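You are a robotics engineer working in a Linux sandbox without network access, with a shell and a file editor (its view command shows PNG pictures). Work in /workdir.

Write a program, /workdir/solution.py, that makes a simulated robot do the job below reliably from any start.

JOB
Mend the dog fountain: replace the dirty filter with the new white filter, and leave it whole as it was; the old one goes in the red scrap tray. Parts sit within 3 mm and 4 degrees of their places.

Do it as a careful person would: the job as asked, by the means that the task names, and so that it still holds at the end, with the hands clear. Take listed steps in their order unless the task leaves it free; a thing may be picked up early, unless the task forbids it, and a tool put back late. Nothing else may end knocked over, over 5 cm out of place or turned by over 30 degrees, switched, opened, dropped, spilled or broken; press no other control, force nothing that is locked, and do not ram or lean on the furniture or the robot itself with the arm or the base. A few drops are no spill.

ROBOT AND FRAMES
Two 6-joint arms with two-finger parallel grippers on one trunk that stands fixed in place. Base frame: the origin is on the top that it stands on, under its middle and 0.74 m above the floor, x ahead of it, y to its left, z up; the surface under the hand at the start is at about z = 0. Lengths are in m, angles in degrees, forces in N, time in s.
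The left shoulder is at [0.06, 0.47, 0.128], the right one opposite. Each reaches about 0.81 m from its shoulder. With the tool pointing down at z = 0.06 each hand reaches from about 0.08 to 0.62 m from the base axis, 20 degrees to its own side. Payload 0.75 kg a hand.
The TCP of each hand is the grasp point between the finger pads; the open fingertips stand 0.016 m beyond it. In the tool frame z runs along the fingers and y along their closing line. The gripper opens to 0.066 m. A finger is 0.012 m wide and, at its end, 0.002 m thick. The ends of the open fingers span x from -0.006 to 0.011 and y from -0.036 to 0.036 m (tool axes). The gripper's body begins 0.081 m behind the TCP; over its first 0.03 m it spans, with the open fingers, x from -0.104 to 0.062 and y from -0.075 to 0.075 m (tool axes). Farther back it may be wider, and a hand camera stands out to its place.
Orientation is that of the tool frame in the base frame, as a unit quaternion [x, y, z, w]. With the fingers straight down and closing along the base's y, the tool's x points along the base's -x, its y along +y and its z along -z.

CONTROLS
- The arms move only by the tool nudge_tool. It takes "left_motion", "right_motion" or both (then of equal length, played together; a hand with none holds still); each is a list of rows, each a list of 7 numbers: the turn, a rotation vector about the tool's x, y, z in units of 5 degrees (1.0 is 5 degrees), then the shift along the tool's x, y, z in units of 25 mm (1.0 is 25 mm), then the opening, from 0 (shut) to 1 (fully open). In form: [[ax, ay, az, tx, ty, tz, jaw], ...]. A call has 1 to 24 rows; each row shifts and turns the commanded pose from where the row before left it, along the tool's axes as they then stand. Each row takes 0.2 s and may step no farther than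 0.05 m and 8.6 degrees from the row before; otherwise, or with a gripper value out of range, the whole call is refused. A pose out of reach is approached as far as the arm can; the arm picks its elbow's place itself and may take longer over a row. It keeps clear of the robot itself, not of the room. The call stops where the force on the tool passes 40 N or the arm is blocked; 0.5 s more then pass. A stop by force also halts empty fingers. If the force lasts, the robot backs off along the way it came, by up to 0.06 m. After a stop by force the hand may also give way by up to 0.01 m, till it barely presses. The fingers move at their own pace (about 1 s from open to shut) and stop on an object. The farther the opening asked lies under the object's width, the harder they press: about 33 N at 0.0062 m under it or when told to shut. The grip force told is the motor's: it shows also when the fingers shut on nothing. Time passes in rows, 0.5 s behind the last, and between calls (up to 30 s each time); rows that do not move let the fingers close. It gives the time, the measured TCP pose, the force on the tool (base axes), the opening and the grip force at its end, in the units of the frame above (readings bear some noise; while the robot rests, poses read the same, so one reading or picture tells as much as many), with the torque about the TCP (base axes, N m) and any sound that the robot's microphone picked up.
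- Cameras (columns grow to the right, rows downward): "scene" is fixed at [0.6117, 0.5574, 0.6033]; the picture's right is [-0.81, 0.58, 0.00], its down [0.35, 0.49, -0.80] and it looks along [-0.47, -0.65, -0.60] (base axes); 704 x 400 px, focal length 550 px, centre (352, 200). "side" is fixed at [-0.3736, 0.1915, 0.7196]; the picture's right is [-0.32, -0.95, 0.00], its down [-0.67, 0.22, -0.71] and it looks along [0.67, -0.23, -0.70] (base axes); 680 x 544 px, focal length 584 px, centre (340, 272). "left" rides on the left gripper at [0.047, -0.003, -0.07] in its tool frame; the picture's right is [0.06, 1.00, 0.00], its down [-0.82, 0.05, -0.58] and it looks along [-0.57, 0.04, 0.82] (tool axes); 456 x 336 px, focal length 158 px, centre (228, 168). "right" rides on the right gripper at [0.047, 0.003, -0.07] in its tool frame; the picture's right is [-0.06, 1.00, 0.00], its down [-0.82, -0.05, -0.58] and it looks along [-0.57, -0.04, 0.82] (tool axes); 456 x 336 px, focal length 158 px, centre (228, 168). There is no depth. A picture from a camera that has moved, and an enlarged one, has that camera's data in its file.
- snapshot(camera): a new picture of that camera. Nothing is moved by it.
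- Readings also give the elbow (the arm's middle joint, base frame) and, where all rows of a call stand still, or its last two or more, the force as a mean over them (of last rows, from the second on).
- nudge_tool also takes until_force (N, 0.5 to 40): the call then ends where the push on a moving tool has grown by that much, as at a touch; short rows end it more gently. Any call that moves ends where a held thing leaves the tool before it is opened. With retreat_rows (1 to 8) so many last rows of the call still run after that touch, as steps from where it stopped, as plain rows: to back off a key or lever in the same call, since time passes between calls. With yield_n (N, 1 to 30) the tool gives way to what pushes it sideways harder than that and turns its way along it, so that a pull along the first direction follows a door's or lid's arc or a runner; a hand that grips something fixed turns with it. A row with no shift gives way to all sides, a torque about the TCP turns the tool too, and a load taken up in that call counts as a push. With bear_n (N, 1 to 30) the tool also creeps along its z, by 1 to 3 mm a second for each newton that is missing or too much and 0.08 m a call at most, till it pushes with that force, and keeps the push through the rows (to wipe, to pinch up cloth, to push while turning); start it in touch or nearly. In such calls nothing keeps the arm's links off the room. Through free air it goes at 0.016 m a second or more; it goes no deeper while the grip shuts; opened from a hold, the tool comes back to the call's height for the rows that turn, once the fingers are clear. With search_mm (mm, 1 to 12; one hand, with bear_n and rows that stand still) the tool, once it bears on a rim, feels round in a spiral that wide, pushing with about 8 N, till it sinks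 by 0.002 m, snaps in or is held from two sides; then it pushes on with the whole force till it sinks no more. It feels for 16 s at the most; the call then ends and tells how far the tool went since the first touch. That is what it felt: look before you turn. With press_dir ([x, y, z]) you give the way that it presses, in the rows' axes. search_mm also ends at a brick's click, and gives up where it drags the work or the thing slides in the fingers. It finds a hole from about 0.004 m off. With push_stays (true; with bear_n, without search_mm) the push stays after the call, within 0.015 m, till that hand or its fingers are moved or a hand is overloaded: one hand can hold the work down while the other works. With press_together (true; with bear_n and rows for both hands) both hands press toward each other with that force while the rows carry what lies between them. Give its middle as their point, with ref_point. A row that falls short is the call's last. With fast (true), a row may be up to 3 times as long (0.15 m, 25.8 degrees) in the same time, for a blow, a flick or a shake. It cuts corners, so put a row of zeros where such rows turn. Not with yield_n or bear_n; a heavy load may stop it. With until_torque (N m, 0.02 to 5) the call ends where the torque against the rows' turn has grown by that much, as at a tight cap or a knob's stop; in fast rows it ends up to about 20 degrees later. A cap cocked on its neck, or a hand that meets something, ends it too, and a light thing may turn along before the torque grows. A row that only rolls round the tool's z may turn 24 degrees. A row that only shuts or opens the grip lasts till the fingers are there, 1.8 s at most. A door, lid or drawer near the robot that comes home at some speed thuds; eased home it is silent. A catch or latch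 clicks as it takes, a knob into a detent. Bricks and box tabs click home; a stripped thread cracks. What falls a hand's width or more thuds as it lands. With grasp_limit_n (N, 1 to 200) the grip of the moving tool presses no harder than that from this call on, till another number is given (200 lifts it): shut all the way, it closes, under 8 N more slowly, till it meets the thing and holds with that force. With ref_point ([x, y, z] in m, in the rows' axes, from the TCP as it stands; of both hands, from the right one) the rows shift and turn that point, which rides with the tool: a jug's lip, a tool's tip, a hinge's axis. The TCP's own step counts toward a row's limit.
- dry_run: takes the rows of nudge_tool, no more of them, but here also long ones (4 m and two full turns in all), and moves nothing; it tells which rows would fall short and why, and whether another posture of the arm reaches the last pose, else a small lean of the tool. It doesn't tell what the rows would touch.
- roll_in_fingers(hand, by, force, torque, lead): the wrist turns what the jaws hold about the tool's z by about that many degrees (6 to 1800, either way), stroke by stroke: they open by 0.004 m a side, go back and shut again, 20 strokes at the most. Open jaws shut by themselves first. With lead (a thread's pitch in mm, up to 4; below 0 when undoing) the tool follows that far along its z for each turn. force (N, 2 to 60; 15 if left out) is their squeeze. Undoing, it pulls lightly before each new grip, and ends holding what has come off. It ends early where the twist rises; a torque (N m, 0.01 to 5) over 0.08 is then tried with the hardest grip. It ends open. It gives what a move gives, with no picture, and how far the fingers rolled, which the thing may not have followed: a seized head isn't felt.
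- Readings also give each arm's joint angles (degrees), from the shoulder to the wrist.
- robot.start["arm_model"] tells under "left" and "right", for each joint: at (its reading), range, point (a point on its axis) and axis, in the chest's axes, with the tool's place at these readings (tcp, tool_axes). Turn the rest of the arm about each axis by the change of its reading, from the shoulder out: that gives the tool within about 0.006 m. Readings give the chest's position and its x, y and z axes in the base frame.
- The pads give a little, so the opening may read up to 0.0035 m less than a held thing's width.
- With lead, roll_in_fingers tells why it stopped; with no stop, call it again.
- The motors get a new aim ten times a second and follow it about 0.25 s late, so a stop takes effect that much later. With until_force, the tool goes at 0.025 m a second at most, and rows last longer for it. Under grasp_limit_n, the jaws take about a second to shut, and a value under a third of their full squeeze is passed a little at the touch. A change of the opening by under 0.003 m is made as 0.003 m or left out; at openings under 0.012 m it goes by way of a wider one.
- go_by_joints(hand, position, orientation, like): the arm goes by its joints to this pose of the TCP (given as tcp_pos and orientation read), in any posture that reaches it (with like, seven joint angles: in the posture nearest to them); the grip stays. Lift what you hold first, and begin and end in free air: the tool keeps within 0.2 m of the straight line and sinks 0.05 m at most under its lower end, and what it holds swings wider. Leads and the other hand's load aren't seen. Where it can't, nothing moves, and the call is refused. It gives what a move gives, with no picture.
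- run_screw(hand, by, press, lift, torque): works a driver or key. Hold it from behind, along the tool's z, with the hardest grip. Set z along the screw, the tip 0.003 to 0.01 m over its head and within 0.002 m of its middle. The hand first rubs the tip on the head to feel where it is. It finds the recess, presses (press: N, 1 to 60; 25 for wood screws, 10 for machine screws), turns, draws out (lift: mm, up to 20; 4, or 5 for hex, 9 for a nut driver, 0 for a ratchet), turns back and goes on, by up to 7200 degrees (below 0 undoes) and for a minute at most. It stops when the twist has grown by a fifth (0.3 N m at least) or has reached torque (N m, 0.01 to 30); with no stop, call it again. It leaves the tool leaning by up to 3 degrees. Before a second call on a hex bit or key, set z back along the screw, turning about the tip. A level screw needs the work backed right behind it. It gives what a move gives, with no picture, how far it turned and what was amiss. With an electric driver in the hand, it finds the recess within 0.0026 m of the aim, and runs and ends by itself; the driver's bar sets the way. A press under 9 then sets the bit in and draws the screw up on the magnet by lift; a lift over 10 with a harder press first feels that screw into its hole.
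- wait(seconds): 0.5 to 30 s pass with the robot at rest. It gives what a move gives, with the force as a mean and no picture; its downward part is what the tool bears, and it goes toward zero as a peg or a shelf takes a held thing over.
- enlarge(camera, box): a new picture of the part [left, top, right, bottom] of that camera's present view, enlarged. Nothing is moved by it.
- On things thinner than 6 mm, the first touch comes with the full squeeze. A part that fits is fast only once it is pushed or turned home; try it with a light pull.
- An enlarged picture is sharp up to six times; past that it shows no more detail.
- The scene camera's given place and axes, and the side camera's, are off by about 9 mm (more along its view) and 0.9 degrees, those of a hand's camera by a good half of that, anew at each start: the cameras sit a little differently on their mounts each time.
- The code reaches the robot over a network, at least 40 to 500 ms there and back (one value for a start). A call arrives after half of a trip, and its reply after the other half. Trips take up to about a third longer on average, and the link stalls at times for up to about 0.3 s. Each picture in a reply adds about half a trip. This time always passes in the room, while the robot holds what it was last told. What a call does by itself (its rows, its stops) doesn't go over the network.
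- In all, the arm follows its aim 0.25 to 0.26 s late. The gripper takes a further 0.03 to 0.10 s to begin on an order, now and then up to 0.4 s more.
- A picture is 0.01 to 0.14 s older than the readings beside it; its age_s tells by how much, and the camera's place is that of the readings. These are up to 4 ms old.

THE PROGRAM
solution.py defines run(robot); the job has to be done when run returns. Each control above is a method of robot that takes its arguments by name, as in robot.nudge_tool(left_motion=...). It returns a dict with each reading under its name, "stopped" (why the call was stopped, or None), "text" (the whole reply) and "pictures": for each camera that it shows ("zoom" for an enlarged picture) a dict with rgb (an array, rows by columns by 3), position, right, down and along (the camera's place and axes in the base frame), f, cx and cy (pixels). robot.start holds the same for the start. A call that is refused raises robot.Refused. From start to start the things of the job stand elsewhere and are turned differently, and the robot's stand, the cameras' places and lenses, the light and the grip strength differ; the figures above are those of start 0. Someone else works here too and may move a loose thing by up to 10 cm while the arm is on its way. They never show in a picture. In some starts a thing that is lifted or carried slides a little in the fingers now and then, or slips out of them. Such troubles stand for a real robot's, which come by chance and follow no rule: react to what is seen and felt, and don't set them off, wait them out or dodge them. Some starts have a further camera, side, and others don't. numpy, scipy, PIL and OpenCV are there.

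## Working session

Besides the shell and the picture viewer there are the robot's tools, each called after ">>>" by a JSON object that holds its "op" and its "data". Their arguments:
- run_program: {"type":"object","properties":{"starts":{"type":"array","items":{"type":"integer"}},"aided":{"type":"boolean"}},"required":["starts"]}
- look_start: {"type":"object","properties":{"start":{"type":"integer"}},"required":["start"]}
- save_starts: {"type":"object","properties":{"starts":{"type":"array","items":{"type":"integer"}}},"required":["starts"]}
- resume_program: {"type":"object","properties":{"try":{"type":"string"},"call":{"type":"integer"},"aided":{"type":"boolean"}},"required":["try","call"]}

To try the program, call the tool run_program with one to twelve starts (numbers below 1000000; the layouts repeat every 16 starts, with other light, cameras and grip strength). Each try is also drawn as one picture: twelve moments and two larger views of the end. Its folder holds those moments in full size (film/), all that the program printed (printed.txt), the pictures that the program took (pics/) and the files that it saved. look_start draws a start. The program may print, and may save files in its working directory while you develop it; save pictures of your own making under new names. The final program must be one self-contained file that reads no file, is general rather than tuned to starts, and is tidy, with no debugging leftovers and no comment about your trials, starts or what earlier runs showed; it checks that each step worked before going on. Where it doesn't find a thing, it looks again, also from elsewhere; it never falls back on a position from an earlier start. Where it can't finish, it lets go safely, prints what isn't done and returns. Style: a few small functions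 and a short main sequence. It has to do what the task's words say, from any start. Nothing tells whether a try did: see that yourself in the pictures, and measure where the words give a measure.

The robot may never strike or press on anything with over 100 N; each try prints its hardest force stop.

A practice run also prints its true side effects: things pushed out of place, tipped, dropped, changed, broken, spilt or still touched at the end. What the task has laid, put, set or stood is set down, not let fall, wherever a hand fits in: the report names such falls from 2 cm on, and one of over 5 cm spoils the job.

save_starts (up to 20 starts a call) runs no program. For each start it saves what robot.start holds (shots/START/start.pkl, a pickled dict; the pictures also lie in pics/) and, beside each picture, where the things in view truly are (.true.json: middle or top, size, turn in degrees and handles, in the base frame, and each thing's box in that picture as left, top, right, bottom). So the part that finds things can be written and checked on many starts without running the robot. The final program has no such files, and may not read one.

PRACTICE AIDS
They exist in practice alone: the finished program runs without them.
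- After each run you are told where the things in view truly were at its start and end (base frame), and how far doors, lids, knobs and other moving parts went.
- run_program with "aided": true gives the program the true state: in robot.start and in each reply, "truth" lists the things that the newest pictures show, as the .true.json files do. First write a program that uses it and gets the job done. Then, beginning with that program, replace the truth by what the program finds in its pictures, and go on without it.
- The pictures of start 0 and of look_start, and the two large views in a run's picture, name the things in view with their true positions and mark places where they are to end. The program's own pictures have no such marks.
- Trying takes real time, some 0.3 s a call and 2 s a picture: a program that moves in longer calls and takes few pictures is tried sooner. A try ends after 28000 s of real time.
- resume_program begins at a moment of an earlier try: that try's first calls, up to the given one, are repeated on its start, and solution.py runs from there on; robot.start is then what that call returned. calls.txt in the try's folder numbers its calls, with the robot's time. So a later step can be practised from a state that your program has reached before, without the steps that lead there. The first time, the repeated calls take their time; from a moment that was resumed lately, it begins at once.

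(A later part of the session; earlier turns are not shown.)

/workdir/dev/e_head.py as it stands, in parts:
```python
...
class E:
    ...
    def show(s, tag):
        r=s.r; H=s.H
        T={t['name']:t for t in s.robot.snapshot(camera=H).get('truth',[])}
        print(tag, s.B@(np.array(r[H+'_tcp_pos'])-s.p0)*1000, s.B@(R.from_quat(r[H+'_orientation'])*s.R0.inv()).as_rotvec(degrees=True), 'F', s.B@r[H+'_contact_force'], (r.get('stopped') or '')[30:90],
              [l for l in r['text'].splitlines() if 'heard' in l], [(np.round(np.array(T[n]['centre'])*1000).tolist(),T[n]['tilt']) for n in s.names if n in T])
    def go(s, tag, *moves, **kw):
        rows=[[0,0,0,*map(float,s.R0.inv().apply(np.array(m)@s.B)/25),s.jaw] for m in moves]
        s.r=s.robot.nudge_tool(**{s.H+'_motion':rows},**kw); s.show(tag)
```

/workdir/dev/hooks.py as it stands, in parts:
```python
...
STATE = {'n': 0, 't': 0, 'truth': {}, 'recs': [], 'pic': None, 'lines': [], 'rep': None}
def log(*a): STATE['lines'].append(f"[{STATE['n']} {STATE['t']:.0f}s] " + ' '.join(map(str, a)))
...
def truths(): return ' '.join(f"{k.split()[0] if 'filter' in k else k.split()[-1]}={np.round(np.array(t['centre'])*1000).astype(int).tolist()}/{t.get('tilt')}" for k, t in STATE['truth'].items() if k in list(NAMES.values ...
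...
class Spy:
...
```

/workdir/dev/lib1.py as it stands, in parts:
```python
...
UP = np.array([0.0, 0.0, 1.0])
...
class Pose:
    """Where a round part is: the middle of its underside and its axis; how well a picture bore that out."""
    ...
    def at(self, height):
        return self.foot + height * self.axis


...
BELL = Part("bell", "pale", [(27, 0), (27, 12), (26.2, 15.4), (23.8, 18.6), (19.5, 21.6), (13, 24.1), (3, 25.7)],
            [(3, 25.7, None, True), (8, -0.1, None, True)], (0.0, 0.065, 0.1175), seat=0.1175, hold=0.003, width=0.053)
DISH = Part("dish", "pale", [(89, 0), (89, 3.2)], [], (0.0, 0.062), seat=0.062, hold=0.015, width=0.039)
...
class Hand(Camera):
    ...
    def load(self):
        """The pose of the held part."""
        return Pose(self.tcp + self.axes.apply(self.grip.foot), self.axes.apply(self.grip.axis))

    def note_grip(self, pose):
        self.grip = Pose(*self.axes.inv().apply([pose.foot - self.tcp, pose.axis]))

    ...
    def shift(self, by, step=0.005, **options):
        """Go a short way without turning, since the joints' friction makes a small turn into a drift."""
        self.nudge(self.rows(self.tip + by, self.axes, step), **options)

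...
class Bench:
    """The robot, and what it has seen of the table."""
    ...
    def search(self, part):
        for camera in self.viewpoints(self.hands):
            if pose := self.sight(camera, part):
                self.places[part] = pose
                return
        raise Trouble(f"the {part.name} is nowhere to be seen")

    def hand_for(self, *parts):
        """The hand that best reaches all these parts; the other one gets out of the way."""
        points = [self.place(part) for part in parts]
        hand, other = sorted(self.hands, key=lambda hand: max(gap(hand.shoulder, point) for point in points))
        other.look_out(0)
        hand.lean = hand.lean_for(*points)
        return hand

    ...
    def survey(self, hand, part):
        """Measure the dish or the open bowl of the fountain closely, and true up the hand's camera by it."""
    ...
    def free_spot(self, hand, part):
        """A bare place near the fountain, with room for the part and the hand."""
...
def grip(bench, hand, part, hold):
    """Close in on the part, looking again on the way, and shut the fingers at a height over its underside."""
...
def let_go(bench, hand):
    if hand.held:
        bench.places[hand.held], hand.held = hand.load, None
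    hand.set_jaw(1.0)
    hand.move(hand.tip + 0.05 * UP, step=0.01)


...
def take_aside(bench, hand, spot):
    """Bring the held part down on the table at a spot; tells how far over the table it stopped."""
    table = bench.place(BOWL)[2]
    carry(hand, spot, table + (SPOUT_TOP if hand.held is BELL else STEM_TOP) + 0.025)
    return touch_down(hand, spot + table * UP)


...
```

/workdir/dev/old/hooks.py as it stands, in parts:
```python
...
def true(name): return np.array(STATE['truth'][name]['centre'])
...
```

```bash
cd /workdir; awk '/pick_up  right bell/,/fit#17/' runs/025_start26/log.txt | cut -c1-200 | head -90; echo; awk '/pick_up  right dish/,/carry right/' runs/025_start25/log.txt | cut -c1-200 | head -32
```

```text
[17 16s] > pick_up  right bell
[18 19s]         . r 12 [-133.3  260.6  138.1] -> [195.9 -76.2 218.2] [-1.7, -5.6, -2.6] 0.0659 
[19 19s]       fit#4 bell [185.7 -80.3 116.8] ax[0.4 0.6] s0.97 moved [-0.3  0.1 -1.2] -true [ 1.8 -1.2 -0.2] tilt 0
[20 21s]         . r 3 [ 1.9  8.8 39.7] -> [189.9 -72.6 180.7] [1.0, 1.0, 2.2] 0.0659 
[21 21s]       fit#5 bell [185.8 -79.4 116.9] ax[0.2 0.6] s0.94 moved [0.1 0.9 0.1] -true [ 1.9 -0.3 -0.1] tilt 0
[22 22s]         . r 3 [ 3.3  2.1 40.8] -> [186.5 -73.9 142. ] [0.2, 1.6, 2.0] 0.0659 
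[23 22s]       fit#6 bell [185.4 -78.8 117.8] ax[ 0.  -0.3] s0.84 moved [-0.4  0.6  0.9] -true [1.4 0.1 0.8] tilt 0
[24 23s]         . r 1 [ 1.  -0.5  5.2] -> [186.3 -74.7 137. ] [0.7, 1.3, 2.3] 0.0659 
[25 24s]         . r 1 [0. 0. 0.] -> [186.3 -74.7 136.5] [1.2, 2.0, 7.5] 0.0522 
[26 24s]       fit#7 bell [185.3 -78.8 118.2] ax[ 0.1 -0.8] s0.91 moved [-0.2  0.   0.4] -true [1.3 0.  1.2] tilt 0
[27 26s]         . r 3 [  0.1  -0.  -12. ] -> [184.8 -77.8 137.7] [0.6, 1.4, -0.7] 0.0522 
[27 26s] TEXT heard: pop, pop
[28 27s]         . r 6 [ -2.8  -0.6 -28.8] -> [186.7 -76.5 163.7] [0.8, 0.5, -2.9] 0.0515 
[28 27s] TEXT heard: snap
[28 27s] < pick_up ([ 4.2 -0.3 18.3] ax[ 0.9 -0. ] s0.00, 0.0515, 0)
[28 27s] > carry right [ 261. -266.    0.] 0.15449004569553568
[29 29s]         . r 7 [ 124.  -156.6   -5.7] -> [ 262.7 -258.4  176.2] [3.4, 3.8, 1.5] 0.0515 
[30 29s]       fit#8 bell [ 261.4 -260.1  158.1] ax[-0.9 -2. ] s0.97 moved [1.6 1.1 0.2] -true [ 1.2 -1.6  0.1] tilt 2
[30 29s] < carry ([ 2.3 -0.7 18.1] ax[1.7 0.6] s0.00, 0.0515)
[30 29s] > touch_down right [ 261.  -266.     0.5]
[31 31s]         . r 3 [ 3.  -4.7 87.6] -> [ 260.8 -263.4   94.2] [0.2, 2.1, 2.2] 0.0515 
[32 32s]         . r 1 [-1.2 -1.5  5.6] -> [ 261.2 -265.    85.7] [-2.3, -0.9, 0.0] 0.0515 
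[33 36s]         . r 22 [-6.3 -0.7 87. ] -> [ 268.  -261.5   17.6] [1.9, 0.9, 2.3] 0.0515 6
[33 36s] ~
[33 36s] < touch_down (array([ 5.4,  2.2, -0.9]), [1.9, 0.9, 2.3])
[33 36s] > let_go  right
[34 37s]         . r 1 [0. 0. 0.] -> [ 267.1 -262.2   17.5] [-0.8, -1.0, 0.7] 0.0659 
[35 39s]         . r 6 [  1.9   0.2 -50. ] -> [ 265.4 -264.4   61.9] [-0.8, -0.6, -3.0] 0.0659 
[35 39s] < let_go bowl=[184, -79, 39]/0 white=[222, 131, 15]/13 dish=[184, -79, 75]/0 bell=[266, -264, 13]/0 tray=[14, 206, 13]/0 spout=[184, -79, 94]/0
[36 41s]         . r 11 [   8.6    0.9 -153.6] -> [ 265.3 -265.4  214.1] [0.5, 0.3, -2.9] 0.0659 
[36 41s] > free_spot  right dish
[36 41s] < free_spot [ 411. -161.    0.]
[36 41s] > pick_up  right dish
[37 43s]         . r 7 [-113.6  167.5   -4.8] -> [184.8 -75.5 221.9] [-2.9, -5.9, -2.4] 0.0659 
[38 43s]       fit#9 dish [185.6 -79.9  61.9] ax[-0.   0.1] s1.00 moved [-0.3  0.6 -0.5] -true [ 1.6 -0.8 -0.1] tilt 0
[39 45s]         . r 4 [-0.1 -1.  57. ] -> [186.4 -73.6 171. ] [0.3, 1.4, 3.1] 0.0659 
[40 46s]         . r 1 [ 2.1 -1.1  6.1] -> [186.7 -76.2 164.8] [0.4, 1.4, 1.8] 0.0659 
[41 46s]       fit#10 dish [185.5 -79.4  62.2] ax[-0.  0.] s1.00 moved [-0.1  0.4  0.2] -true [ 1.5 -0.4  0.2] tilt 0
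[42 47s]         . r 5 [-0.7  0.6 67.6] -> [189.4 -74.9  97.4] [0.4, 0.9, 0.9] 0.0659 
[43 47s]       fit#11 dish [184.9 -79.1  62.1] ax[-0.2 -0. ] s0.92 moved [-0.6  0.4 -0.1] -true [ 0.9 -0.1  0.1] tilt 0
[44 48s]         . r 1 [1.4 3.1 4.3] -> [188.9 -77.2  89.5] [1.7, 3.0, 0.2] 0.0659 
[45 49s]         . r 1 [-0.9  3.3 -3.6] -> [185.  -78.   89.1] [0.5, -0.4, 0.1] 0.0659 
[46 50s]         . r 1 [-2.9 -0.2 -4. ] -> [185.1 -78.7  89.8] [0.1, -3.0, -2.4] 0.0659 
[47 50s]         . r 1 [-3.5  0.1 -3.4] -> [186.1 -75.   93.4] [0.5, -1.5, -2.2] 0.0659 
[48 52s]         . r 1 [0. 0. 0.] -> [185.3 -74.4  94.1] [-0.6, -2.6, -1.0] 0.0389 
[49 52s]       fit#12 dish [184.4 -78.8  62.3] ax[-0.  0.] s1.00 moved [-0.5  0.3  0.3] -true [1.4 0.3 0.3] tilt 0
[50 53s]         . r 3 [  0.   -0.1 -12. ] -> [183.9 -78.8  95.1] [-1.3, -4.0, -14.7] 0.0389 
[51 55s]         . r 6 [ -4.1  -0.1 -29.1] -> [184.5 -76.8 108.4] [0.7, 0.5, -20.9] 0.0378 
[51 55s] < pick_up ([ 4.5 -0.4 31.8] ax[-0.1 -0.1] s0.00, 0.0378, 0)
[51 55s] > carry right [ 411. -161.    0.] 0.10349004569553569
[52 56s]         . r 2 [  0.9  -0.3 -26.7] -> [185.3 -71.6 158. ] [-0.5, -2.0, 0.2] 0.0 
[52 56s] STOPPED stopped in row 2 (right hand): the held thing left the tool; the commanded pose is now the measured one
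[52 56s] TROUBLE the dish slipped out of the fingers
[52 56s] bowl=[184, -81, 39]/0 white=[222, 131, 15]/13 dish=[184, -82, 75]/0 bell=[266, -264, 13]/0 tray=[14, 206, 13]/0 spout=[184, -81, 94]/0
[53 58s]         . r 1 [0. 0. 0.] -> [185.5 -70.5 158.2] [0.3, 1.8, 0.6] 0.0659 
[54 59s]         . r 4 [ -1.5  -0.5 -57.9] -> [185.6 -72.  208.2] [0.3, 0.2, -2.8] 0.0659 
[54 59s] > free_spot  right dish
[54 59s] < free_spot [ 411. -161.    0.]
[54 59s] > pick_up  right dish
[55 59s]       fit#13 dish [186.  -82.8  61.9] ax[-0.2  0. ] s0.95 moved [ 1.4 -7.5 61.9] -true [ 2.  -0.8 -0.1] tilt 0
[56 60s]         . r 3 [ 6.2 -3.1 43.3] -> [185.9 -74.7 169.9] [1.2, 6.7, 1.5] 0.0659 
[57 61s]         . r 1 [ 3.8 -2.3  4.9] -> [188.3 -80.  164.2] [1.2, 5.7, -0.3] 0.0659 
[58 61s]       fit#14 dish [185.8 -82.5  62. ] ax[-0.1 -0. ] s0.96 moved [-0.3  0.3  0. ] -true [ 1.7 -0.5 -0. ] tilt 0
[59 63s]         . r 5 [-0.9  2.3 67.2] -> [188.1 -79.2 105.1] [0.0, 1.3, 2.2] 0.0659 
[60 64s]         . r 1 [-0.   1.3  8.1] -> [187.1 -80.8  94.7] [-0.4, -1.2, 0.9] 0.0659 
[61 64s]         . r 1 [-2.   0.8 -2.3] -> [187.1 -80.5  94.6] [-0.7, -3.4, -1.5] 0.0659 
[62 65s]         . r 1 [-1.7  0.7 -2.4] -> [186.6 -78.8  96.4] [-1.7, -6.3, -0.2] 0.0659 
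[63 65s]       fit#15 dish [185.  -82.3  61.9] ax[-0.1  0. ] s0.91 moved [-0.8  0.1 -0. ] -true [ 1.  -0.3 -0.1] tilt 0
[64 66s]         . r 1 [-0.2  0.5  3.5] -> [187.5 -74.2  96.3] [1.3, 3.6, 2.5] 0.0659 
[65 67s]         . r 1 [4.5 0.  3.3] -> [186.1 -77.7  94.9] [-0.1, -0.5, 1.0] 0.0659 
[66 68s]         . r 1 [ 0.7 -0.3  2. ] -> [185.8 -78.2  93.8] [0.4, 0.9, 2.3] 0.0659 
[67 69s]         . r 1 [0. 0. 0.] -> [185.7 -78.3  93.6] [1.6, 2.5, 6.8] 0.0374 
[68 69s]       fit#16 dish [185.  -82.1  61.8] ax[-0.  0.] s0.89 moved [ 0.   0.2 -0.1] -true [ 1.  -0.1 -0.2] tilt 0
[69 70s]         . r 3 [  0.   -0.1 -12. ] -> [184.6 -81.2  94.6] [-0.5, -2.2, -11.0] 0.0374 
[70 72s]         . r 6 [ -2.7  -0.3 -29. ] -> [183.4 -85.7 104.7] [-0.5, -2.1, -18.9] 0.0374 
[71 73s]         . r 5 [ -7.   -0.1 -19.2] -> [185.6 -79.7 117.8] [0.4, 1.9, -20.8] 0.0374 
[71 73s] < pick_up ([ 3.8 -0.4 31.8] ax[ 0.  -0.2] s0.00, 0.0374, 0)
[71 73s] > carry right [ 411. -161.    0.] 0.10349004569553569
[72 74s]         . r 2 [  0.3  -0.2 -17.4] -> [185.7 -79.5 135.2] [0.6, 1.0, -20.8] 0.0374 
[73 77s]         . r 9 [ -51.9 -232.4    1.8] -> [ 410.5 -156.3  144.5] [-7.3, -7.6, -18.8] 0.0374 
[74 77s]       fit#17 dish [ 407.8 -157.4  112.5] ax[-0.4 -3.8] s0.70 moved [ 0.4  0.4 -0.1] -true [ 0.7 -1.3 -0.5] tilt 4

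[40 53s] > pick_up  right dish
[41 55s]         . r 7 [ 87.  176.   12.6] -> [ 208.6 -121.5  217.3] [2.9, 5.3, 2.0] 0.066 
[42 55s]       fit#9 dish [ 205.2 -125.    60.3] ax[-0.1 -0.3] s1.00 moved [0.6 2.4 0.7] -true [-7.9  3.9 -1.7] tilt 0
[43 57s]         . r 4 [ 3.  -0.8 54. ] -> [ 207.1 -122.7  170.6] [0.1, 1.1, 1.7] 0.066 
[44 58s]         . r 1 [-0.1  0.5  7.4] -> [ 205.5 -123.   161.9] [-1.5, -1.2, 0.1] 0.066 
[45 58s]       fit#10 dish [ 206.1 -126.    60.5] ax[-0.2 -0.3] s1.00 moved [ 0.9 -0.9  0.2] -true [-7.   3.  -1.5] tilt 0
[46 60s]         . r 5 [ 0.4 -5.5 66.2] -> [ 205.8 -120.8   99. ] [0.3, 0.6, 2.2] 0.066 
[47 61s]         . r 1 [ 1.  -2.4  3.3] -> [ 206.7 -122.    94.8] [0.6, 1.8, 2.0] 0.066 
[48 61s]       fit#11 dish [ 206.8 -126.8   60.9] ax[-0.5 -0.3] s1.00 moved [ 0.8 -0.8  0.4] -true [-6.3  2.2 -1.1] tilt 0
[49 62s]         . r 1 [ 0.7 -1.9  2.7] -> [ 208.  -123.    92.1] [0.0, 1.3, 1.5] 0.066 
[50 64s]         . r 1 [0. 0. 0.] -> [ 208.2 -123.3   91.1] [-0.6, -1.7, 3.9] 0.0388 
[51 64s]       fit#12 dish [ 207.  -127.2   60.6] ax[-0.5 -0.2] s1.00 moved [ 0.2 -0.4 -0.3] -true [-6.1  1.8 -1.4] tilt 0
[52 66s]         . r 3 [ -0.3   0.7 -12. ] -> [ 206.7 -126.2   92.8] [-0.4, -0.9, -4.6] 0.0376 
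[52 66s] TEXT heard: pop
[53 67s]         . r 6 [ -3.5   1.5 -28.2] -> [ 207.  -125.1  117.1] [0.1, 0.2, -4.2] 0.0376 
[53 67s] < pick_up ([ 4.2 -0.3 30.5] ax[0.1 0.1] s0.00, 0.0376, 0)
[53 67s] > carry right [ 342. -323.    0.] 0.1005490753848382
[169 218s] > pick_up  right dish
[170 221s]         . r 8 [  56.6 -220.3  -11. ] -> [ 346.5 -315.1  212.8] [3.8, 2.4, 1.3] 0.0656 
[171 221s]       fit#42 dish [ 339.8 -318.8   -0.6] ax[ 0.1 -0.6] s1.00 moved [-1.6  4.4  0.4] -true [-3.2  6.1 -0.6] tilt 0
[172 224s]         . r 8 [  6.9  -8.4 109.9] -> [ 345.2 -316.2  108.3] [-0.8, -0.1, 1.8] 0.0656 
[173 225s]         . r 1 [ 2.6 -1.2  5.7] -> [ 343.  -317.1  102.4] [-0.3, 0.7, 1.4] 0.0656 
[174 225s]       fit#43 dish [ 340.4 -320.9   -0.4] ax[-0.3 -0.4] s1.00 moved [ 0.6 -2.1  0.2] -true [-2.7  4.  -0.4] tilt 0
[175 227s]         . r 5 [ 2.8 -6.4 67.4] -> [ 343.3 -319.7   35.1] [0.0, 0.1, 1.6] 0.0656 
[176 227s]       fit#44 dish [ 341.9 -322.9    0.8] ax[-0.7  0. ] s0.92 moved [ 1.6 -2.   1.2] -true [-1.2  2.2  0.8] tilt 0
[177 228s]         . r 1 [-0.9 -2.2  3.2] -> [ 345.8 -320.2   31.6] [1.6, 0.9, 2.4] 0.0656 
[178 230s]         . r 1 [0. 0. 0.] -> [ 345.7 -321.6   31.1] [-0.9, 0.9, 4.7] 0.0376 
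[179 230s]       fit#45 dish [ 341.3 -324.4   -0.5] ax[-0.2  0. ] s1.00 moved [-0.7 -1.5 -1.3] -true [-2.8  1.6 -0.5] tilt 0
[180 232s]         . r 3 [ -0.3   0.7 -12. ] -> [ 339.3 -324.    32.7] [0.7, -0.3, -4.7] 0.0376 
[181 234s]         . r 6 [ -6.9   0.8 -28.3] -> [ 343.6 -323.    60.3] [0.2, 0.2, -5.5] 0.0376 
[181 234s] < pick_up ([ 5.5 -0.3 31.6] ax[-0.3 -0.2] s0.00, 0.0376, 0)
[181 234s] > put_on_peg right bowl [ 203.9 -126.8   -1.3] ax[0. 0.] s0.95 0.078
```

```bash
cd /workdir; grep -v 'fit#' runs/025_start27/log.txt | cut -c1-220 | head -75; cat runs/025_start27/calls.txt | head -40 | cut -c1-200
```

```text
[1 1s]         . l 4 [ 91.4   0.8 -59.7] -> [301.9 470.1 348.1] [2.6, 0.3, 2.4] 0.0659 
[2 3s]         . r 3 [ -5.3  -4.8 -44.5] -> [ 300.  -469.4  343. ] [0.4, 1.0, -1.7] 0.0659 
[2 3s] > search  white filter
[2 3s] > sight  scene white filter
[4 3s] < sight [ 228.  -256.    36.2] ax[-11.3 -10.7] s0.96
[4 3s] < search [ 228.  -256.    36.2] ax[-11.3 -10.7] s0.96
[4 3s] > search  scrap tray
[4 3s] > sight  scene scrap tray
[5 3s] < sight [ 441. -125.    0.] ax[0. 0.] s0.95
[5 3s] < search [ 441. -125.    0.] ax[0. 0.] s0.95
[5 3s] > search  dish
[5 3s] > sight  scene dish
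[7 3s] < sight [ 140.8 -116.1   77.1] ax[-0.2 -0.1] s0.81
[7 3s] < search [ 140.8 -116.1   77.1] ax[-0.2 -0.1] s0.81
[7 3s] > survey  right dish
[8 9s]         . r 14 [-61.1 357.1 116.5] -> [ 146.  -118.1  211.7] [-0.9, -4.6, -2.0] 0.0659 
[11 9s] < survey ([ 136.4 -111.7   64.6] ax[0. 0.] s1.00, array([0., 0., 0.]), array([-0.5,  0.3,  0. ]))
[11 9s] > free_spot  right bell
[14 12s]         . r 7 [ 107.9   42.8 -146. ] -> [  82.8 -228.3  341.8] [0.1, -0.1, -1.7] 0.0659 
[16 15s]         . r 11 [  12.8 -228.8   -9.5] -> [ 275.7 -368.4  346. ] [-2.5, -0.5, -3.2] 0.0659 
[17 15s] > free_spot  right dish
[17 15s] < free_spot [ -93. -179.    0.]
[17 15s] < free_spot [-159.  -32.    0.]
[17 15s] > pick_up  right bell
[18 18s]         . r 11 [-86.5 264.8 138.6] -> [ 146.1 -109.9  216. ] [0.2, -4.2, -1.7] 0.0659 
[20 20s]         . r 3 [-0.6  9.7 35. ] -> [ 137.9 -103.4  185. ] [0.2, -0.8, 2.5] 0.0659 
[21 21s]         . r 1 [4.1 0.1 4.1] -> [ 137.1 -106.9  178.4] [0.5, 1.9, 1.8] 0.0659 
[23 22s]         . r 3 [ 0.1 -0.6 35.6] -> [ 136.5 -107.7  145.5] [0.1, 0.2, 2.5] 0.0659 
[25 24s]         . r 1 [-0.4 -0.9  5.7] -> [ 136.7 -106.9  135.7] [0.9, 2.4, 1.2] 0.0659 
[26 24s]         . r 1 [ 0.5 -0.8 -4.1] -> [ 136.3 -108.7  135.6] [0.4, 0.5, -1.5] 0.0659 
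[27 25s]         . r 1 [-1.4 -0.8 -4.1] -> [ 136.1 -108.3  137.7] [0.6, 2.9, -1.4] 0.0659 
[28 26s]         . r 1 [-1.  -1.1 -2. ] -> [ 136.5 -108.   139.2] [-1.2, -0.8, -1.6] 0.0659 
[29 28s]         . r 1 [0. 0. 0.] -> [ 136.2 -107.9  139.9] [0.0, 1.1, -0.5] 0.0522 
[29 28s] TEXT heard: pop
[31 30s]         . r 3 [ -0.    0.2 -12. ] -> [ 136.2 -108.3  149.2] [-0.5, 1.4, -2.0] 0.0522 
[32 31s]         . r 5 [ -0.3   0.4 -20.7] -> [ 136.2 -108.5  169.2] [1.0, 0.6, -2.8] 0.0522 
[32 31s] < pick_up ([ 3.3 -1.3 18.8] ax[0.6 0.3] s0.00, 0.0522, 0)
[32 31s] > carry right [-159.  -32.    0.] 0.15659288925874132
[33 33s]         . r 7 [ 51.5 174.7  -0.9] -> [ -39.4 -146.8  175.4] [-0.3, 3.1, -0.7] 0.0522 
[34 34s]         . r 6 [-145.4   85.6    1.1] -> [ -56.  -133.7  177.4] [1.9, -3.7, -1.6] 0.0522 
[34 34s] TEXT right hand out of reach, approached as far as the arm can: row 1 (row 1: the arm would meet the robot's body; short by 0.003 m and 0.0 degrees)
[35 35s]         . r 5 [-129.8   70.9    2.9] -> [ -56.2 -133.2  177.5] [1.5, -4.3, -1.4] 0.0522 
[35 35s] TEXT right hand out of reach, approached as far as the arm can: row 1 (row 1: the arm would meet the robot's body; short by 0.03 m and 3.0 degrees)
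[36 36s]         . r 5 [-129.3   70.9    3. ] -> [ -56.3 -133.2  177.9] [1.4, -3.4, -2.3] 0.0522 
[36 36s] TEXT right hand out of reach, approached as far as the arm can: row 1 (row 1: the arm would meet the robot's body; short by 0.029 m and 3.0 degrees)
[37 37s]         . r 5 [-129.2   70.8    3.4] -> [ -56.4 -133.1  178. ] [1.5, -4.2, -2.6] 0.0522 
[37 37s] TEXT right hand out of reach, approached as far as the arm can: row 1 (row 1: the arm would meet the robot's body; short by 0.029 m and 3.0 degrees)
[37 37s] TROUBLE the right hand does not get to its place
[37 37s] bowl=[140, -114, 39]/0 white=[239, -261, 17]/16 dish=[140, -114, 75]/0 spout=[140, -114, 95]/0 bell=[-48, -138, 169]/1 tray=[418, -129, 13]/0
[37 37s] > free_spot  right bell
[37 37s] > free_spot  right dish
[37 37s] < free_spot [ -93. -179.    0.]
[37 37s] < free_spot [-159.  -32.    0.]
[37 37s] > carry right [-159.  -32.    0.] 0.15659288925874132
[38 38s]         . r 3 [-35.1  51.3   1.3] -> [ -56.5 -133.   178. ] [1.7, -3.2, -1.2] 0.0522 
[38 38s] TEXT right hand out of reach, approached as far as the arm can: row 1 (row 1: the arm would meet the robot's body; short by 0.021 m and 2.0 degrees)
[39 39s]         . r 3 [-35.   51.2   1.4] -> [ -56.5 -132.9  178.1] [1.4, -3.8, -1.7] 0.0522 
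[39 39s] TEXT right hand out of reach, approached as far as the arm can: row 1 (row 1: the arm would meet the robot's body; short by 0.021 m and 2.0 degrees)
[40 39s]         . r 3 [-34.9  51.2   1.5] -> [ -56.6 -132.9  178.2] [1.6, -2.6, -1.4] 0.0522 
[40 39s] TEXT right hand out of reach, approached as far as the arm can: row 1 (row 1: the arm would meet the robot's body; short by 0.02 m and 2.0 degrees)
[41 40s]         . r 3 [-34.9  51.1   1.6] -> [ -56.6 -132.8  178.2] [0.8, -2.9, -1.5] 0.0522 
[41 40s] TEXT right hand out of reach, approached as far as the arm can: row 1 (row 1: the arm would meet the robot's body; short by 0.021 m and 2.0 degrees)
[41 40s] TROUBLE the right hand does not get to its place
[41 40s] bowl=[140, -114, 39]/0 white=[239, -261, 17]/16 dish=[140, -114, 75]/0 spout=[140, -114, 95]/0 bell=[-48, -138, 170]/1 tray=[418, -129, 13]/0
[41 40s] > free_spot  right bell
[41 40s] > free_spot  right dish
[41 40s] < free_spot [ -93. -179.    0.]
[41 40s] < free_spot [-159.  -32.    0.]
[41 40s] > carry right [-159.  -32.    0.] 0.15659288925874132
[42 41s]         . r 3 [-34.7  51.1   1.5] -> [ -56.7 -132.7  178.3] [1.7, -2.7, -1.7] 0.0522 
[42 41s] TEXT right hand out of reach, approached as far as the arm can: row 1 (row 1: the arm would meet the robot's body; short by 0.021 m and 2.0 degrees)
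[43 42s]         . r 3 [-34.6  51.    1.6] -> [ -56.7 -132.7  178.3] [0.8, -2.7, -0.9] 0.0522 
[43 42s] TEXT right hand out of reach, approached as far as the arm can: row 1 (row 1: the arm would meet the robot's body; short by 0.021 m and 2.0 degrees)
[44 43s]         . r 3 [-34.6  51.    1.6] -> [ -56.3 -132.7  178.2] [1.8, -3.3, -1.6] 0.0522 
[44 43s] TEXT right hand out of reach, approached as far as the arm can: row 1 (row 1: the arm would meet the robot's body; short by 0.02 m and 2.0 degrees)
1 1.4 s nudge_tool
2 2.8 s nudge_tool
3 3.0 s snapshot
4 3.5 s enlarge
5 3.8 s snapshot
6 4.1 s snapshot
7 4.7 s enlarge
8 8.6 s nudge_tool
9 8.7 s enlarge
10 9.0 s enlarge
11 9.3 s enlarge
12 9.5 s snapshot
13 9.8 s snapshot
14 12.0 s nudge_tool
15 12.2 s snapshot
16 15.2 s nudge_tool
17 15.4 s snapshot
18 18.5 s nudge_tool
19 18.7 s enlarge
20 20.1 s nudge_tool
21 20.9 s nudge_tool
22 21.1 s enlarge
23 22.4 s nudge_tool
24 22.6 s enlarge
25 23.6 s nudge_tool
26 24.4 s nudge_tool
27 25.3 s nudge_tool
28 26.2 s nudge_tool
29 27.9 s nudge_tool
30 28.1 s snapshot
31 29.5 s nudge_tool
32 31.2 s nudge_tool
33 33.3 s nudge_tool
34 34.1 s nudge_tool
35 35.0 s nudge_tool
36 35.9 s nudge_tool
37 36.7 s nudge_tool
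38 37.7 s nudge_tool
39 38.6 s nudge_tool
40 39.4 s nudge_tool
```

View /workdir/runs/025_start27/film.png

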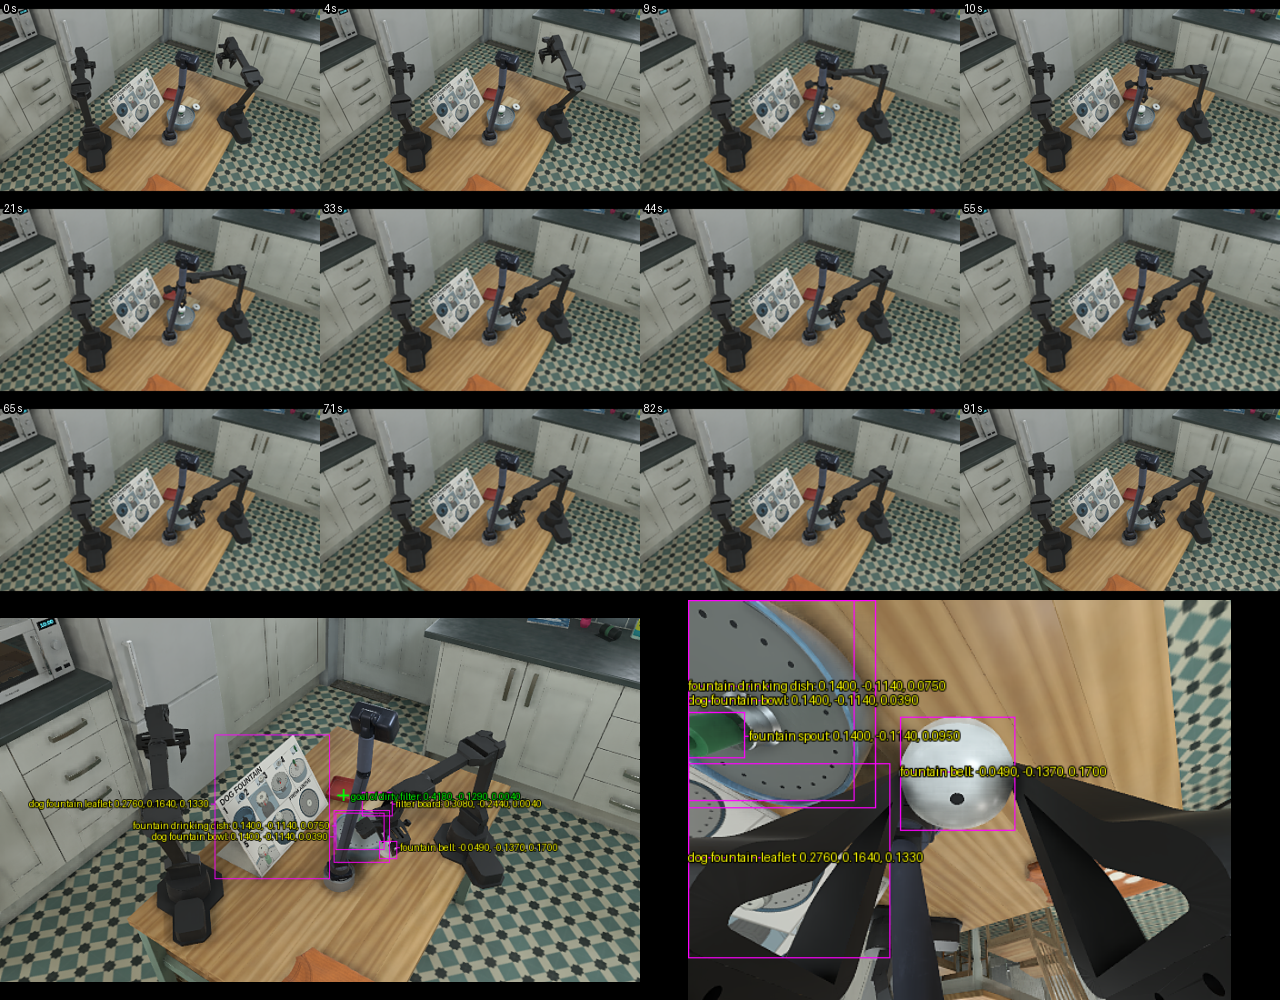

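```bash
cd /workdir; cat > /tmp/pops.py <<'E'
import glob,re
for f in sorted(glob.glob('runs/02[0-5]_start*/log.txt')):
    L=open(f).read().splitlines()
    out=[]
    for part in ('bell','dish'):
        i=next((k for k,l in enumerate(L) if re.search(r'> pick_up +\w+ '+part,l)),None)
        if i is None: continue
        j=next((k for k in range(i,len(L)) if '< pick_up' in L[k] or 'TROUBLE' in L[k]),len(L)-1)
        seg=L[i:j+1]
        g=next((k for k,l in enumerate(seg) if '[0. 0. 0.] ->' in l),None)
        if g is None: out.append(part+' -'); continue
        s=''
        for l in seg[g:]:
            m=re.search(r'-> \[(.*?)\] \[(.*?)\] ([\d.]+)',l)
            if m: s+=' z%s F[%s]'%(m.group(1).split()[-1],m.group(2).replace(' ',''))
            if 'heard' in l: s+=' *'+l.split('heard: ')[1]
        out.append(part+s)
    print(f.split('/')[1],' | '.join(out)[:260])
E
python3 /tmp/pops.py
```

```text
021_start0 bell z135.4 F[2.1,4.9,-0.8] z144.7 F[0.2,0.1,-2.3] *pop z164.3 F[-0.8,0.9,-2.4] | dish z91. F[0.9,1.8,8.5] z92.6 F[0.3,1.6,-8.9] z116. F[-1.2,-0.3,-4.1] *pop
021_start14 bell z134.7 F[0.8,-7.6,0.3] z141.5 F[-0.2,-1.9,-4.3] *pop z164.1 F[-0.2,0.1,-2.9] | dish z88.2 F[1.7,-2.7,7.0] z89.7 F[-0.4,3.8,-10.7] z110.7 F[-0.2,-1.0,-4.8] *pop
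021_start7 bell z136.9 F[2.8,8.2,0.3] z142.4 F[1.8,5.6,-5.7] *pop z166.7 F[0.3,0.7,-3.0] | dish z91.2 F[-1.5,0.9,5.7] z93.3 F[-0.1,-0.7,-3.5] *pop z114.6 F[-0.4,0.7,-4.4]
021_start9 bell z135.8 F[2.2,4.4,0.0] z145.7 F[0.5,0.0,-3.5] *pop z164.9 F[0.0,-0.4,-2.6] | dish z89.9 F[-1.0,-2.2,4.0] z92.4 F[1.2,0.6,-4.4] *pop z115.1 F[-0.3,-0.1,-5.1]
023_start12 bell z133.9 F[2.0,4.9,0.2] z141.9 F[1.2,1.1,-2.7] *pop z165.5 F[0.1,-0.3,-3.2] | dish z89.4 F[-1.7,-2.4,1.6] z90.7 F[-0.1,-1.3,-8.2] z113.7 F[0.0,0.6,-4.6] *pop
023_start14 bell z135.4 F[0.6,-1.4,-1.2] *pop z144. F[0.3,0.1,-2.8] z165.1 F[1.2,-2.1,-1.8] | dish z87.7 F[1.5,-2.3,3.8] z91.6 F[-0.8,4.0,-3.9] *pop z109.6 F[0.4,-0.4,-3.9]
023_start15 bell z137.2 F[0.4,2.5,-0.3] *pop z146.8 F[0.8,-0.3,-3.1] z166.7 F[0.0,-0.2,-3.8] | dish z89.6 F[-0.7,-1.8,1.6] z93.3 F[0.0,0.2,-4.7] *pop z113.3 F[0.5,-0.2,-5.0]
023_start16 bell z134.6 F[0.0,2.6,0.1] z144.6 F[-0.5,0.6,-2.6] *pop z165.4 F[-0.1,-0.5,-2.7] | dish z94.1 F[1.0,1.8,0.2] z101.7 F[0.2,-0.5,-5.1] *pop z124.4 F[1.0,0.4,-4.6]
023_start6 bell z136.1 F[-0.9,1.8,-0.6] z144.7 F[-0.8,0.9,-2.9] *pop z166.6 F[-0.3,1.2,-3.5] | dish z88.6 F[-0.5,-2.2,-0.2] z92.9 F[-0.3,-0.5,-3.9] *pop z115.7 F[0.7,3.0,-3.7]
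023_start8 bell z133.8 F[1.3,0.9,-0.1] *pop z142.1 F[-0.5,1.0,-4.3] *snap, pop z164.6 F[-0.4,-0.2,-3.7] | dish z89. F[0.6,1.1,3.9] z92. F[2.1,2.8,-4.4] z115.6 F[-1.2,-0.6,-4.5]
024_start17 bell z136.9 F[0.1,3.4,-0.3] z146.4 F[0.0,0.6,-3.7] *pop z167.1 F[0.0,0.1,-2.9] | dish z89.9 F[-1.5,1.4,3.7] z92.3 F[0.0,0.5,-3.9] *pop z114.5 F[0.0,0.6,-4.4]
024_start18 bell z134.6 F[3.2,5.9,0.2] z143.7 F[0.5,0.8,-3.3] *pop z163.5 F[-0.1,1.2,-2.8] | dish z91.2 F[0.7,-2.0,3.8] z92.9 F[2.7,1.3,-7.6] z116.2 F[0.1,-0.2,-4.2] *pop
024_start19 bell z136.3 F[0.3,3.0,0.6] z143. F[0.3,3.4,-6.0] *pop z167.1 F[-0.2,-0.6,-3.7] | dish z92.2 F[0.5,0.8,0.8] z93.6 F[2.9,4.4,-8.5] z120.9 F[0.1,-0.9,-5.0] *pop
024_start20 bell z136.7 F[1.3,4.7,0.1] z143.2 F[0.0,3.9,-5.8] *pop z165.1 F[-0.2,-1.0,-2.7] | dish z91.6 F[0.4,1.0,3.7] z93.7 F[0.7,3.7,-6.5] *pop z118.7 F[0.2,-0.8,-6.4]
024_start21 bell z136.1 F[0.0,0.8,5.6] z139.1 F[0.6,1.8,-3.7] *pop z163.4 F[0.4,1.0,-3.5] | dish z92.1 F[-0.7,-1.2,2.4] z94.7 F[-0.1,-0.3,-4.0] *pop z115.9 F[-0.1,0.9,-5.0]
024_start8 bell z132.3 F[1.8,4.4,2.8] z136.8 F[2.0,3.0,-5.6] *pop z162. F[0.2,-0.3,-3.6] | dish z88.9 F[0.6,1.5,5.5] z90.4 F[2.0,3.2,-10.4] z117.3 F[-0.8,-0.4,-5.4] *pop
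025_start22 bell z137.2 F[0.6,1.9,-1.1] *pop z145.9 F[0.0,0.6,-3.5] z168.9 F[0.4,1.6,-2.7] | dish z89.2 F[1.3,5.6,0.4] z92.3 F[1.2,4.9,-5.2] *pop z118.5 F[0.8,1.1,-4.4]
025_start23 bell z143. F[2.3,4.1,0.2] z152.9 F[0.5,-0.6,-2.6] *pop z173.7 F[-0.2,-0.2,-2.9] | dish z99.2 F[1.6,1.8,5.6] z102.1 F[1.0,-1.1,-3.7] *pop z120.7 F[0.5,0.3,-5.7]
025_start25 bell z135.5 F[0.9,3.4,-0.7] z142.8 F[1.3,5.1,-6.1] *pop z165.9 F[-0.7,-0.3,-3.1] | dish z91.1 F[-0.6,-1.7,3.9] z92.8 F[-0.4,-0.9,-4.6] *pop z117.1 F[0.1,0.2,-4.2]
025_start26 bell z136.5 F[1.2,2.0,7.5] z137.7 F[0.6,1.4,-0.7] *pop, pop z163.7 F[0.8,0.5,-2.9] *snap | dish z94.1 F[-0.6,-2.6,-1.0] z95.1 F[-1.3,-4.0,-14.7] z108.4 F[0.7,0.5,-20.9]
025_start27 bell z139.9 F[0.0,1.1,-0.5] *pop z149.2 F[-0.5,1.4,-2.0] z169.2 F[1.0,0.6,-2.8]
025_start28 bell z136.8 F[-0.2,-0.9,-1.8] *pop z145.8 F[-1.2,0.4,-2.8] z167.6 F[-0.4,1.0,-3.0] | dish z89.2 F[-0.2,1.6,8.3] z90.6 F[0.9,0.5,-7.9] z113.4 F[0.7,1.7,-4.4] *pop
025_start29 bell z135.3 F[-0.2,-1.3,-0.7] z144.1 F[-0.8,0.3,-2.9] *pop z164.3 F[-0.7,-0.9,-2.4] | dish z92.8 F[-2.4,6.1,1.0] z100.4 F[-1.2,2.9,-2.8] *pop z115.2 F[0.6,-1.4,-4.6]
025_start30 bell z137.1 F[-1.6,1.6,-2.3] *pop z145.9 F[0.0,-0.4,-2.8] z165.9 F[0.4,-1.0,-2.3] | dish z90.4 F[1.1,-0.9,5.1] z93.4 F[1.4,2.5,-3.5] *pop z110.5 F[-0.1,-0.5,-4.3]
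025_start31 bell z134.7 F[1.3,3.2,0.0] z141.9 F[-0.2,1.0,-4.6] *pop z166.1 F[0.2,0.1,-3.4] | dish z90.6 F[0.2,0.4,5.3] z92. F[-0.6,-0.9,-8.7] z114. F[0.7,-0.7,-5.2] *pop
025_start32 bell z138.5 F[0.0,1.0,-0.2] *pop z147.6 F[-1.2,0.8,-4.3] z168.5 F[-0.3,0.4,-2.1] | dish z90.5 F[0.7,0.5,4.7] z93.5 F[0.8,0.9,-3.6] *pop z118. F[0.7,1.0,-0.6]
```

```bash
cd /workdir/dev; cat > r_head.py <<'E'

def fresh(robot):
    """dev: make a resumed robot look like a start"""
    spy = Spy(robot)
    start = dict(robot.start); pics = {}
    print('keys', [k for k in start if k not in ('text',)][:30], list(start.get('pictures', {})))
    for c in ('scene', 'side', 'left', 'right'):
        try:
            r = spy.snapshot(camera=c); pics[c] = r['pictures'][c]
        except robot.Refused: pass
    start['pictures'] = pics
    if 'arm_model' not in start:
        start['arm_model'] = pickle.load(open('/workdir/shots/0/start.pkl', 'rb'))['arm_model']
    spy.start = start
    return spy
def finish():
    print('\n'.join(l[:200] for l in STATE['lines'] if any(w in l for w in SHOW)))
    open('log.txt', 'w').write('\n'.join(STATE['lines']) + '\n')
    pickle.dump(STATE['recs'], open('recs.pkl', 'wb'))
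SHOW = ('TEXT', 'let_go bowl')
def run(robot):
    try: experiment(fresh(robot))
    except Exception: print(traceback.format_exc()[-900:])
    finish()
E
cat > x1.py <<'E'
def experiment(robot):
    bench = Bench(robot)
    hand = bench.hand_for(DISH)
    dish = bench.survey(hand, DISH)
    bench.places[BELL] = Pose(dish.at(BELL.seat - DISH.seat))
    for part in (BELL, DISH):
        spot = bench.free_spot(hand, part)
        pose = grip(bench, hand, part, part.hold)
        hand.held = part; hand.note_grip(pose)
        print(part, hand.force, hand.tip * 1000)
        for k in range(14):
            hand.shift(0.003 * UP)
            print('  ', hand.force, hand.tip * 1000, [l for l in hand.reading['text'].splitlines() if 'heard' in l])
        robot.snapshot(camera=hand.name); print(truths())
        take_aside(bench, hand, spot); let_go(bench, hand)
E
cat lib1.py hooks.py r_head.py x1.py > ../solution.py; tail -3 ../runs/025_start28/calls.txt
```

```text
261 251.4 s nudge_tool
262 252.6 s nudge_tool
263 256.1 s nudge_tool
```

>>> {"op": "resume_program", "data": {"try": "025_start28", "call": 263, "aided": true}}

```text
start 28: the program ran to its end; ended at 328 s after 84 calls; force stops 1, the hardest at 40 N; side effects: fountain dish is still touched; picture: runs/026_start28/film.png
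truly, at the start (base frame, m): dog fountain bowl middle [0.187, -0.057, 0.039], turned -57.0 degrees; white filter middle [0.37, -0.347, 0.018], turned -12.0 degrees; fountain drinking dish middle [0.187, -0.057, 0.075], turned -57.0 degrees; fountain spout middle [0.187, -0.057, 0.095], turned -57.0 degrees; fountain bell middle [0.187, -0.057, 0.13], turned -57.0 degrees; scrap tray top [0.455, -0.195, 0.004], turned -51.0 degrees; filter board middle [0.371, -0.314, 0.004], turned -46.0 degrees; red scrap tray middle [0.455, -0.195, 0.013], turned -51.0 degrees; dog fountain leaflet middle [0.48, 0.04, 0.133], turned -45.0 degrees
truly, at the end (base frame, m): dog fountain bowl middle [0.151, -0.108, 0.039], turned -56.0 degrees; fountain drinking dish middle [0.151, -0.107, 0.075], turned -59.0 degrees; fountain spout middle [0.151, -0.108, 0.095], turned -59.0 degrees; fountain bell middle [0.21, -0.253, 0.013], turned -81.0 degrees; dirty filter middle [0.47, -0.183, 0.014], turned -96.0 degrees; scrap tray top [0.455, -0.195, 0.004], turned -51.0 degrees; filter board middle [0.371, -0.314, 0.004], turned -46.0 degrees; red scrap tray middle [0.455, -0.195, 0.013], turned -51.0 degrees; dog fountain leaflet middle [0.48, 0.04, 0.133], turned -45.0 degrees
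0.7 156.7] []
   [ 0.1  0.  -2.5] [192.2 -60.3 160.2] []
bowl=[187, -58, 39]/0 white=[187, -56, 50]/0 dish=[187, -57, 75]/0 spout=[187, -58, 95]/0 bell=[187, -58, 171]/0 dirty=[470, -183, 14]/0 tray=[455, -195, 13]/0
dish [-1.2 -0.8  4. ] [193.5 -60.6  74.2]
   [-1.  -0.8  0.3] [193.1 -61.2  74.2] []
   [-0.5 -1.  -1.8] [192.8 -62.6  74.2] []
   [-1.1 -1.6 -4.4] [192.4 -62.5  75.9] []
   [-1.5  1.1 -8.7] [192.3 -62.6  76. ] []
   [ -0.9  -3.8 -12.2] [191.7 -65.5  75.9] []
   [ -1.1  -4.8 -15.4] [191.  -68.2  76. ] []
   [ -2.1  -5.  -17. ] [190.7 -69.4  76.2] []
   [ -2.   -5.8 -15.9] [190.6 -70.   78. ] []
   [ -3.1  -5.3 -17.4] [190.7 -70.5  79.2] []
   [ -1.4  -4.6 -18.5] [190.6 -70.7  80.6] []
   [ -1.9  -2.9 -17.8] [190.6 -71.   82.1] []
   [ -1.3  -3.3 -18.4] [190.6 -71.3  83.8] []
   [ -1.9  -2.3 -18.7] [190.7 -70.9  85.4] []
   [ -0.8  -1.8 -19.2] [190.8 -71.2  87.4] []
bowl=[185, -67, 50]/1 white=[187, -56, 50]/0 dish=[185, -68, 88]/2 spout=[185, -66, 106]/1 bell=[210, -253, 13]/0 dirty=[470, -183, 14]/0 tray=[455, -195, 13]/0
[84 328s] STOPPED stopped in row 4 (right hand): the force on the tool passed its limit at 40 N (the readings are from after the stop); the commanded pose is now the me
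[84 328s] bowl=[151, -108, 39]/0 white=[187, -56, 50]/0 dish=[151, -107, 75]/0 spout=[151, -108, 95]/0 bell=[210, -253, 13]/0 dirty=[470, -183, 14]/0 tray=[455, -195, 13]/0
side(bench, hand, spot); let_go(bench, hand)
    ~~~~~~~~~~^^^^^^^^^^^^^^^^^^^
  File "solution.py", line 733, in take_aside
    carry(hand, spot, table + (SPOUT_TOP if hand.held is BELL else STEM_TOP) + 0.025)
    ~~~~~^^^^^^^^^^^^^^^^^^^^^^^^^^^^^^^^^^^^^^^^^^^^^^^^^^^^^^^^^^^^^^^^^^^^^^^^^^^^
  File "solution.py", line 922, in g
    r = f(*a, **k)
  File "solution.py", line 708, in carry
    hand.travel(*hand.holding_at(flat(spot) + height * UP))
    ~~~~~~~~~~~^^^^^^^^^^^^^^^^^^^^^^^^^^^^^^^^^^^^^^^^^^^^
  File "solution.py", line 506, in travel
    self.move(tip, axes)
    ~~~~~~~~~^^^^^^^^^^^
  File "solution.py", line 484, in move
    raise Trouble(f"the {self.name} arm was {reason}")
<run_path>.Trouble: the right arm was stopped in row 4 (right hand): the force on the tool passed its limit at 40 N (the readings are from after the stop); the commanded pose is now the measured one

[36 282s] TEXT heard: pop
[56 303s] < let_go bowl=[187, -58, 39]/0 white=[187, -56, 50]/0 dish=[187, -57, 75]/0 spout=[187, -58, 95]/0 bell=[210, -253, 13]/0 dirty=[470, -183, 14]/0 tray=[455, -195, 13]/0
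```

```bash
cd /workdir; head -22 runs/026_start28/printed.txt | cut -c1-250; cat runs/025_start28/pics/*.true.json 2>/dev/null | head -0; ls shots/0 shots/0/pics; python3 - <<'E'
import json
d=json.load(open('/workdir/shots/0/pics/000_scene.true.json'))
for t in (d if isinstance(d,list) else d.get('things',d)): print(t)
E
```

```text
keys ['stopped', 't', 'left_tcp_pos', 'left_orientation', 'left_contact_force', 'left_ft_torque', 'left_grip_width', 'left_finger_force', 'left_joint angles', 'left_elbow', 'right_tcp_pos', 'right_orientation', 'right_contact_force', 'right_ft_torque
bell [-0.8  0.1 -0.4] [192.7 -59.2 119.7]
   [ 1.2 -0.3 -6.9] [192.6 -59.4 119.7] []
   [ 0.3  0.9 -2.5] [192.5 -59.7 124.8] ['heard: pop']
   [-0.6  0.3 -3.4] [192.4 -60.  126.7] []
   [ 0.5  0.6 -3.7] [192.4 -60.2 128.9] []
   [-1.   0.8 -2.5] [192.2 -60.5 133.3] []
   [-0.5  0.6 -3.3] [192.3 -60.2 135.4] []
   [-0.3  0.8 -3.1] [192.3 -60.2 139.4] []
   [ 0.5  0.6 -3. ] [192.4 -60.4 141.7] []
   [ 0.1  0.1 -3.3] [192.3 -60.  145. ] []
   [-0.5  0.4 -3.9] [192.  -60.9 147.1] []
   [-0.4  0.8 -3.2] [192.5 -60.3 151.2] []
   [-0.3  0.3 -3. ] [192.  -60.9 153.5] []
   [-0.1  1.1 -2.5] [192.2 -60.7 156.7] []
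   [ 0.1  0.  -2.5] [192.2 -60.3 160.2] []
bowl=[187, -58, 39]/0 white=[187, -56, 50]/0 dish=[187, -57, 75]/0 spout=[187, -58, 95]/0 bell=[187, -58, 171]/0 dirty=[470, -183, 14]/0 tray=[455, -195, 13]/0
dish [-1.2 -0.8  4. ] [193.5 -60.6  74.2]
   [-1.  -0.8  0.3] [193.1 -61.2  74.2] []
   [-0.5 -1.  -1.8] [192.8 -62.6  74.2] []
   [-1.1 -1.6 -4.4] [192.4 -62.5  75.9] []
   [-1.5  1.1 -8.7] [192.3 -62.6  76. ] []
shots/0:
pics
start.pkl

shots/0/pics:
000_left.json
000_left.png
000_left.true.json
000_right.json
000_right.png
000_right.true.json
000_scene.json
000_scene.png
000_scene.true.json
000_side.json
000_side.png
000_side.true.json
{'name': 'dog fountain bowl', 'centre': [0.198, -0.1, 0.039], 'size': [0.192, 0.192, 0.078], 'yaw': 129.0, 'tilt': 0, 'foot_top_z': [0.0, 0.078], 'box': [259, 151, 374, 244]}
{'name': 'white filter', 'centre': [0.139, 0.256, 0.016], 'size': [0.054, 0.054, 0.02], 'yaw': -132.0, 'tilt': 14, 'foot_top_z': [-0.003, 0.035], 'box': [475, 294, 519, 336]}
{'name': 'fountain drinking dish', 'centre': [0.198, -0.1, 0.075], 'size': [0.178, 0.178, 0.026], 'yaw': 129.0, 'tilt': 0, 'foot_top_z': [0.062, 0.088], 'box': [264, 155, 369, 213]}
{'name': 'fountain spout', 'centre': [0.198, -0.1, 0.095], 'size': [0.026, 0.026, 0.067], 'yaw': 129.0, 'tilt': 0, 'foot_top_z': [0.062, 0.129], 'box': [308, 164, 324, 175]}
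{'name': 'fountain bell', 'centre': [0.198, -0.1, 0.13], 'size': [0.054, 0.054, 0.026], 'yaw': 129.0, 'tilt': 0, 'foot_top_z': [0.118, 0.143], 'box': [309, 138, 322, 165]}
{'name': 'scrap tray', 'top': [0.011, 0.194, 0.004], 'size': [0.114, 0.114], 'yaw': 91.0}
{'name': 'filter board', 'centre': [0.146, 0.192, 0.004], 'size': [0.11, 0.11, 0.008], 'yaw': 93.0, 'tilt': 0, 'foot_top_z': [0.0, 0.008], 'box': [406, 258, 513, 338]}
{'name': 'red scrap tray', 'centre': [0.011, 0.194, 0.013], 'size': [0.12, 0.12, 0.025], 'yaw': 91.0, 'tilt': 0, 'foot_top_z': [0.0, 0.025], 'box': [470, 217, 576, 294]}
```

```bash
cd /workdir/dev; cat e_head.py > ../solution.py; cat >> ../solution.py <<'E'
def run(robot):
    e=E(robot,'right'); e.show('start')
    for k in range(12): e.go('up',[0,0,3])
E
```

```text
(no output)
```

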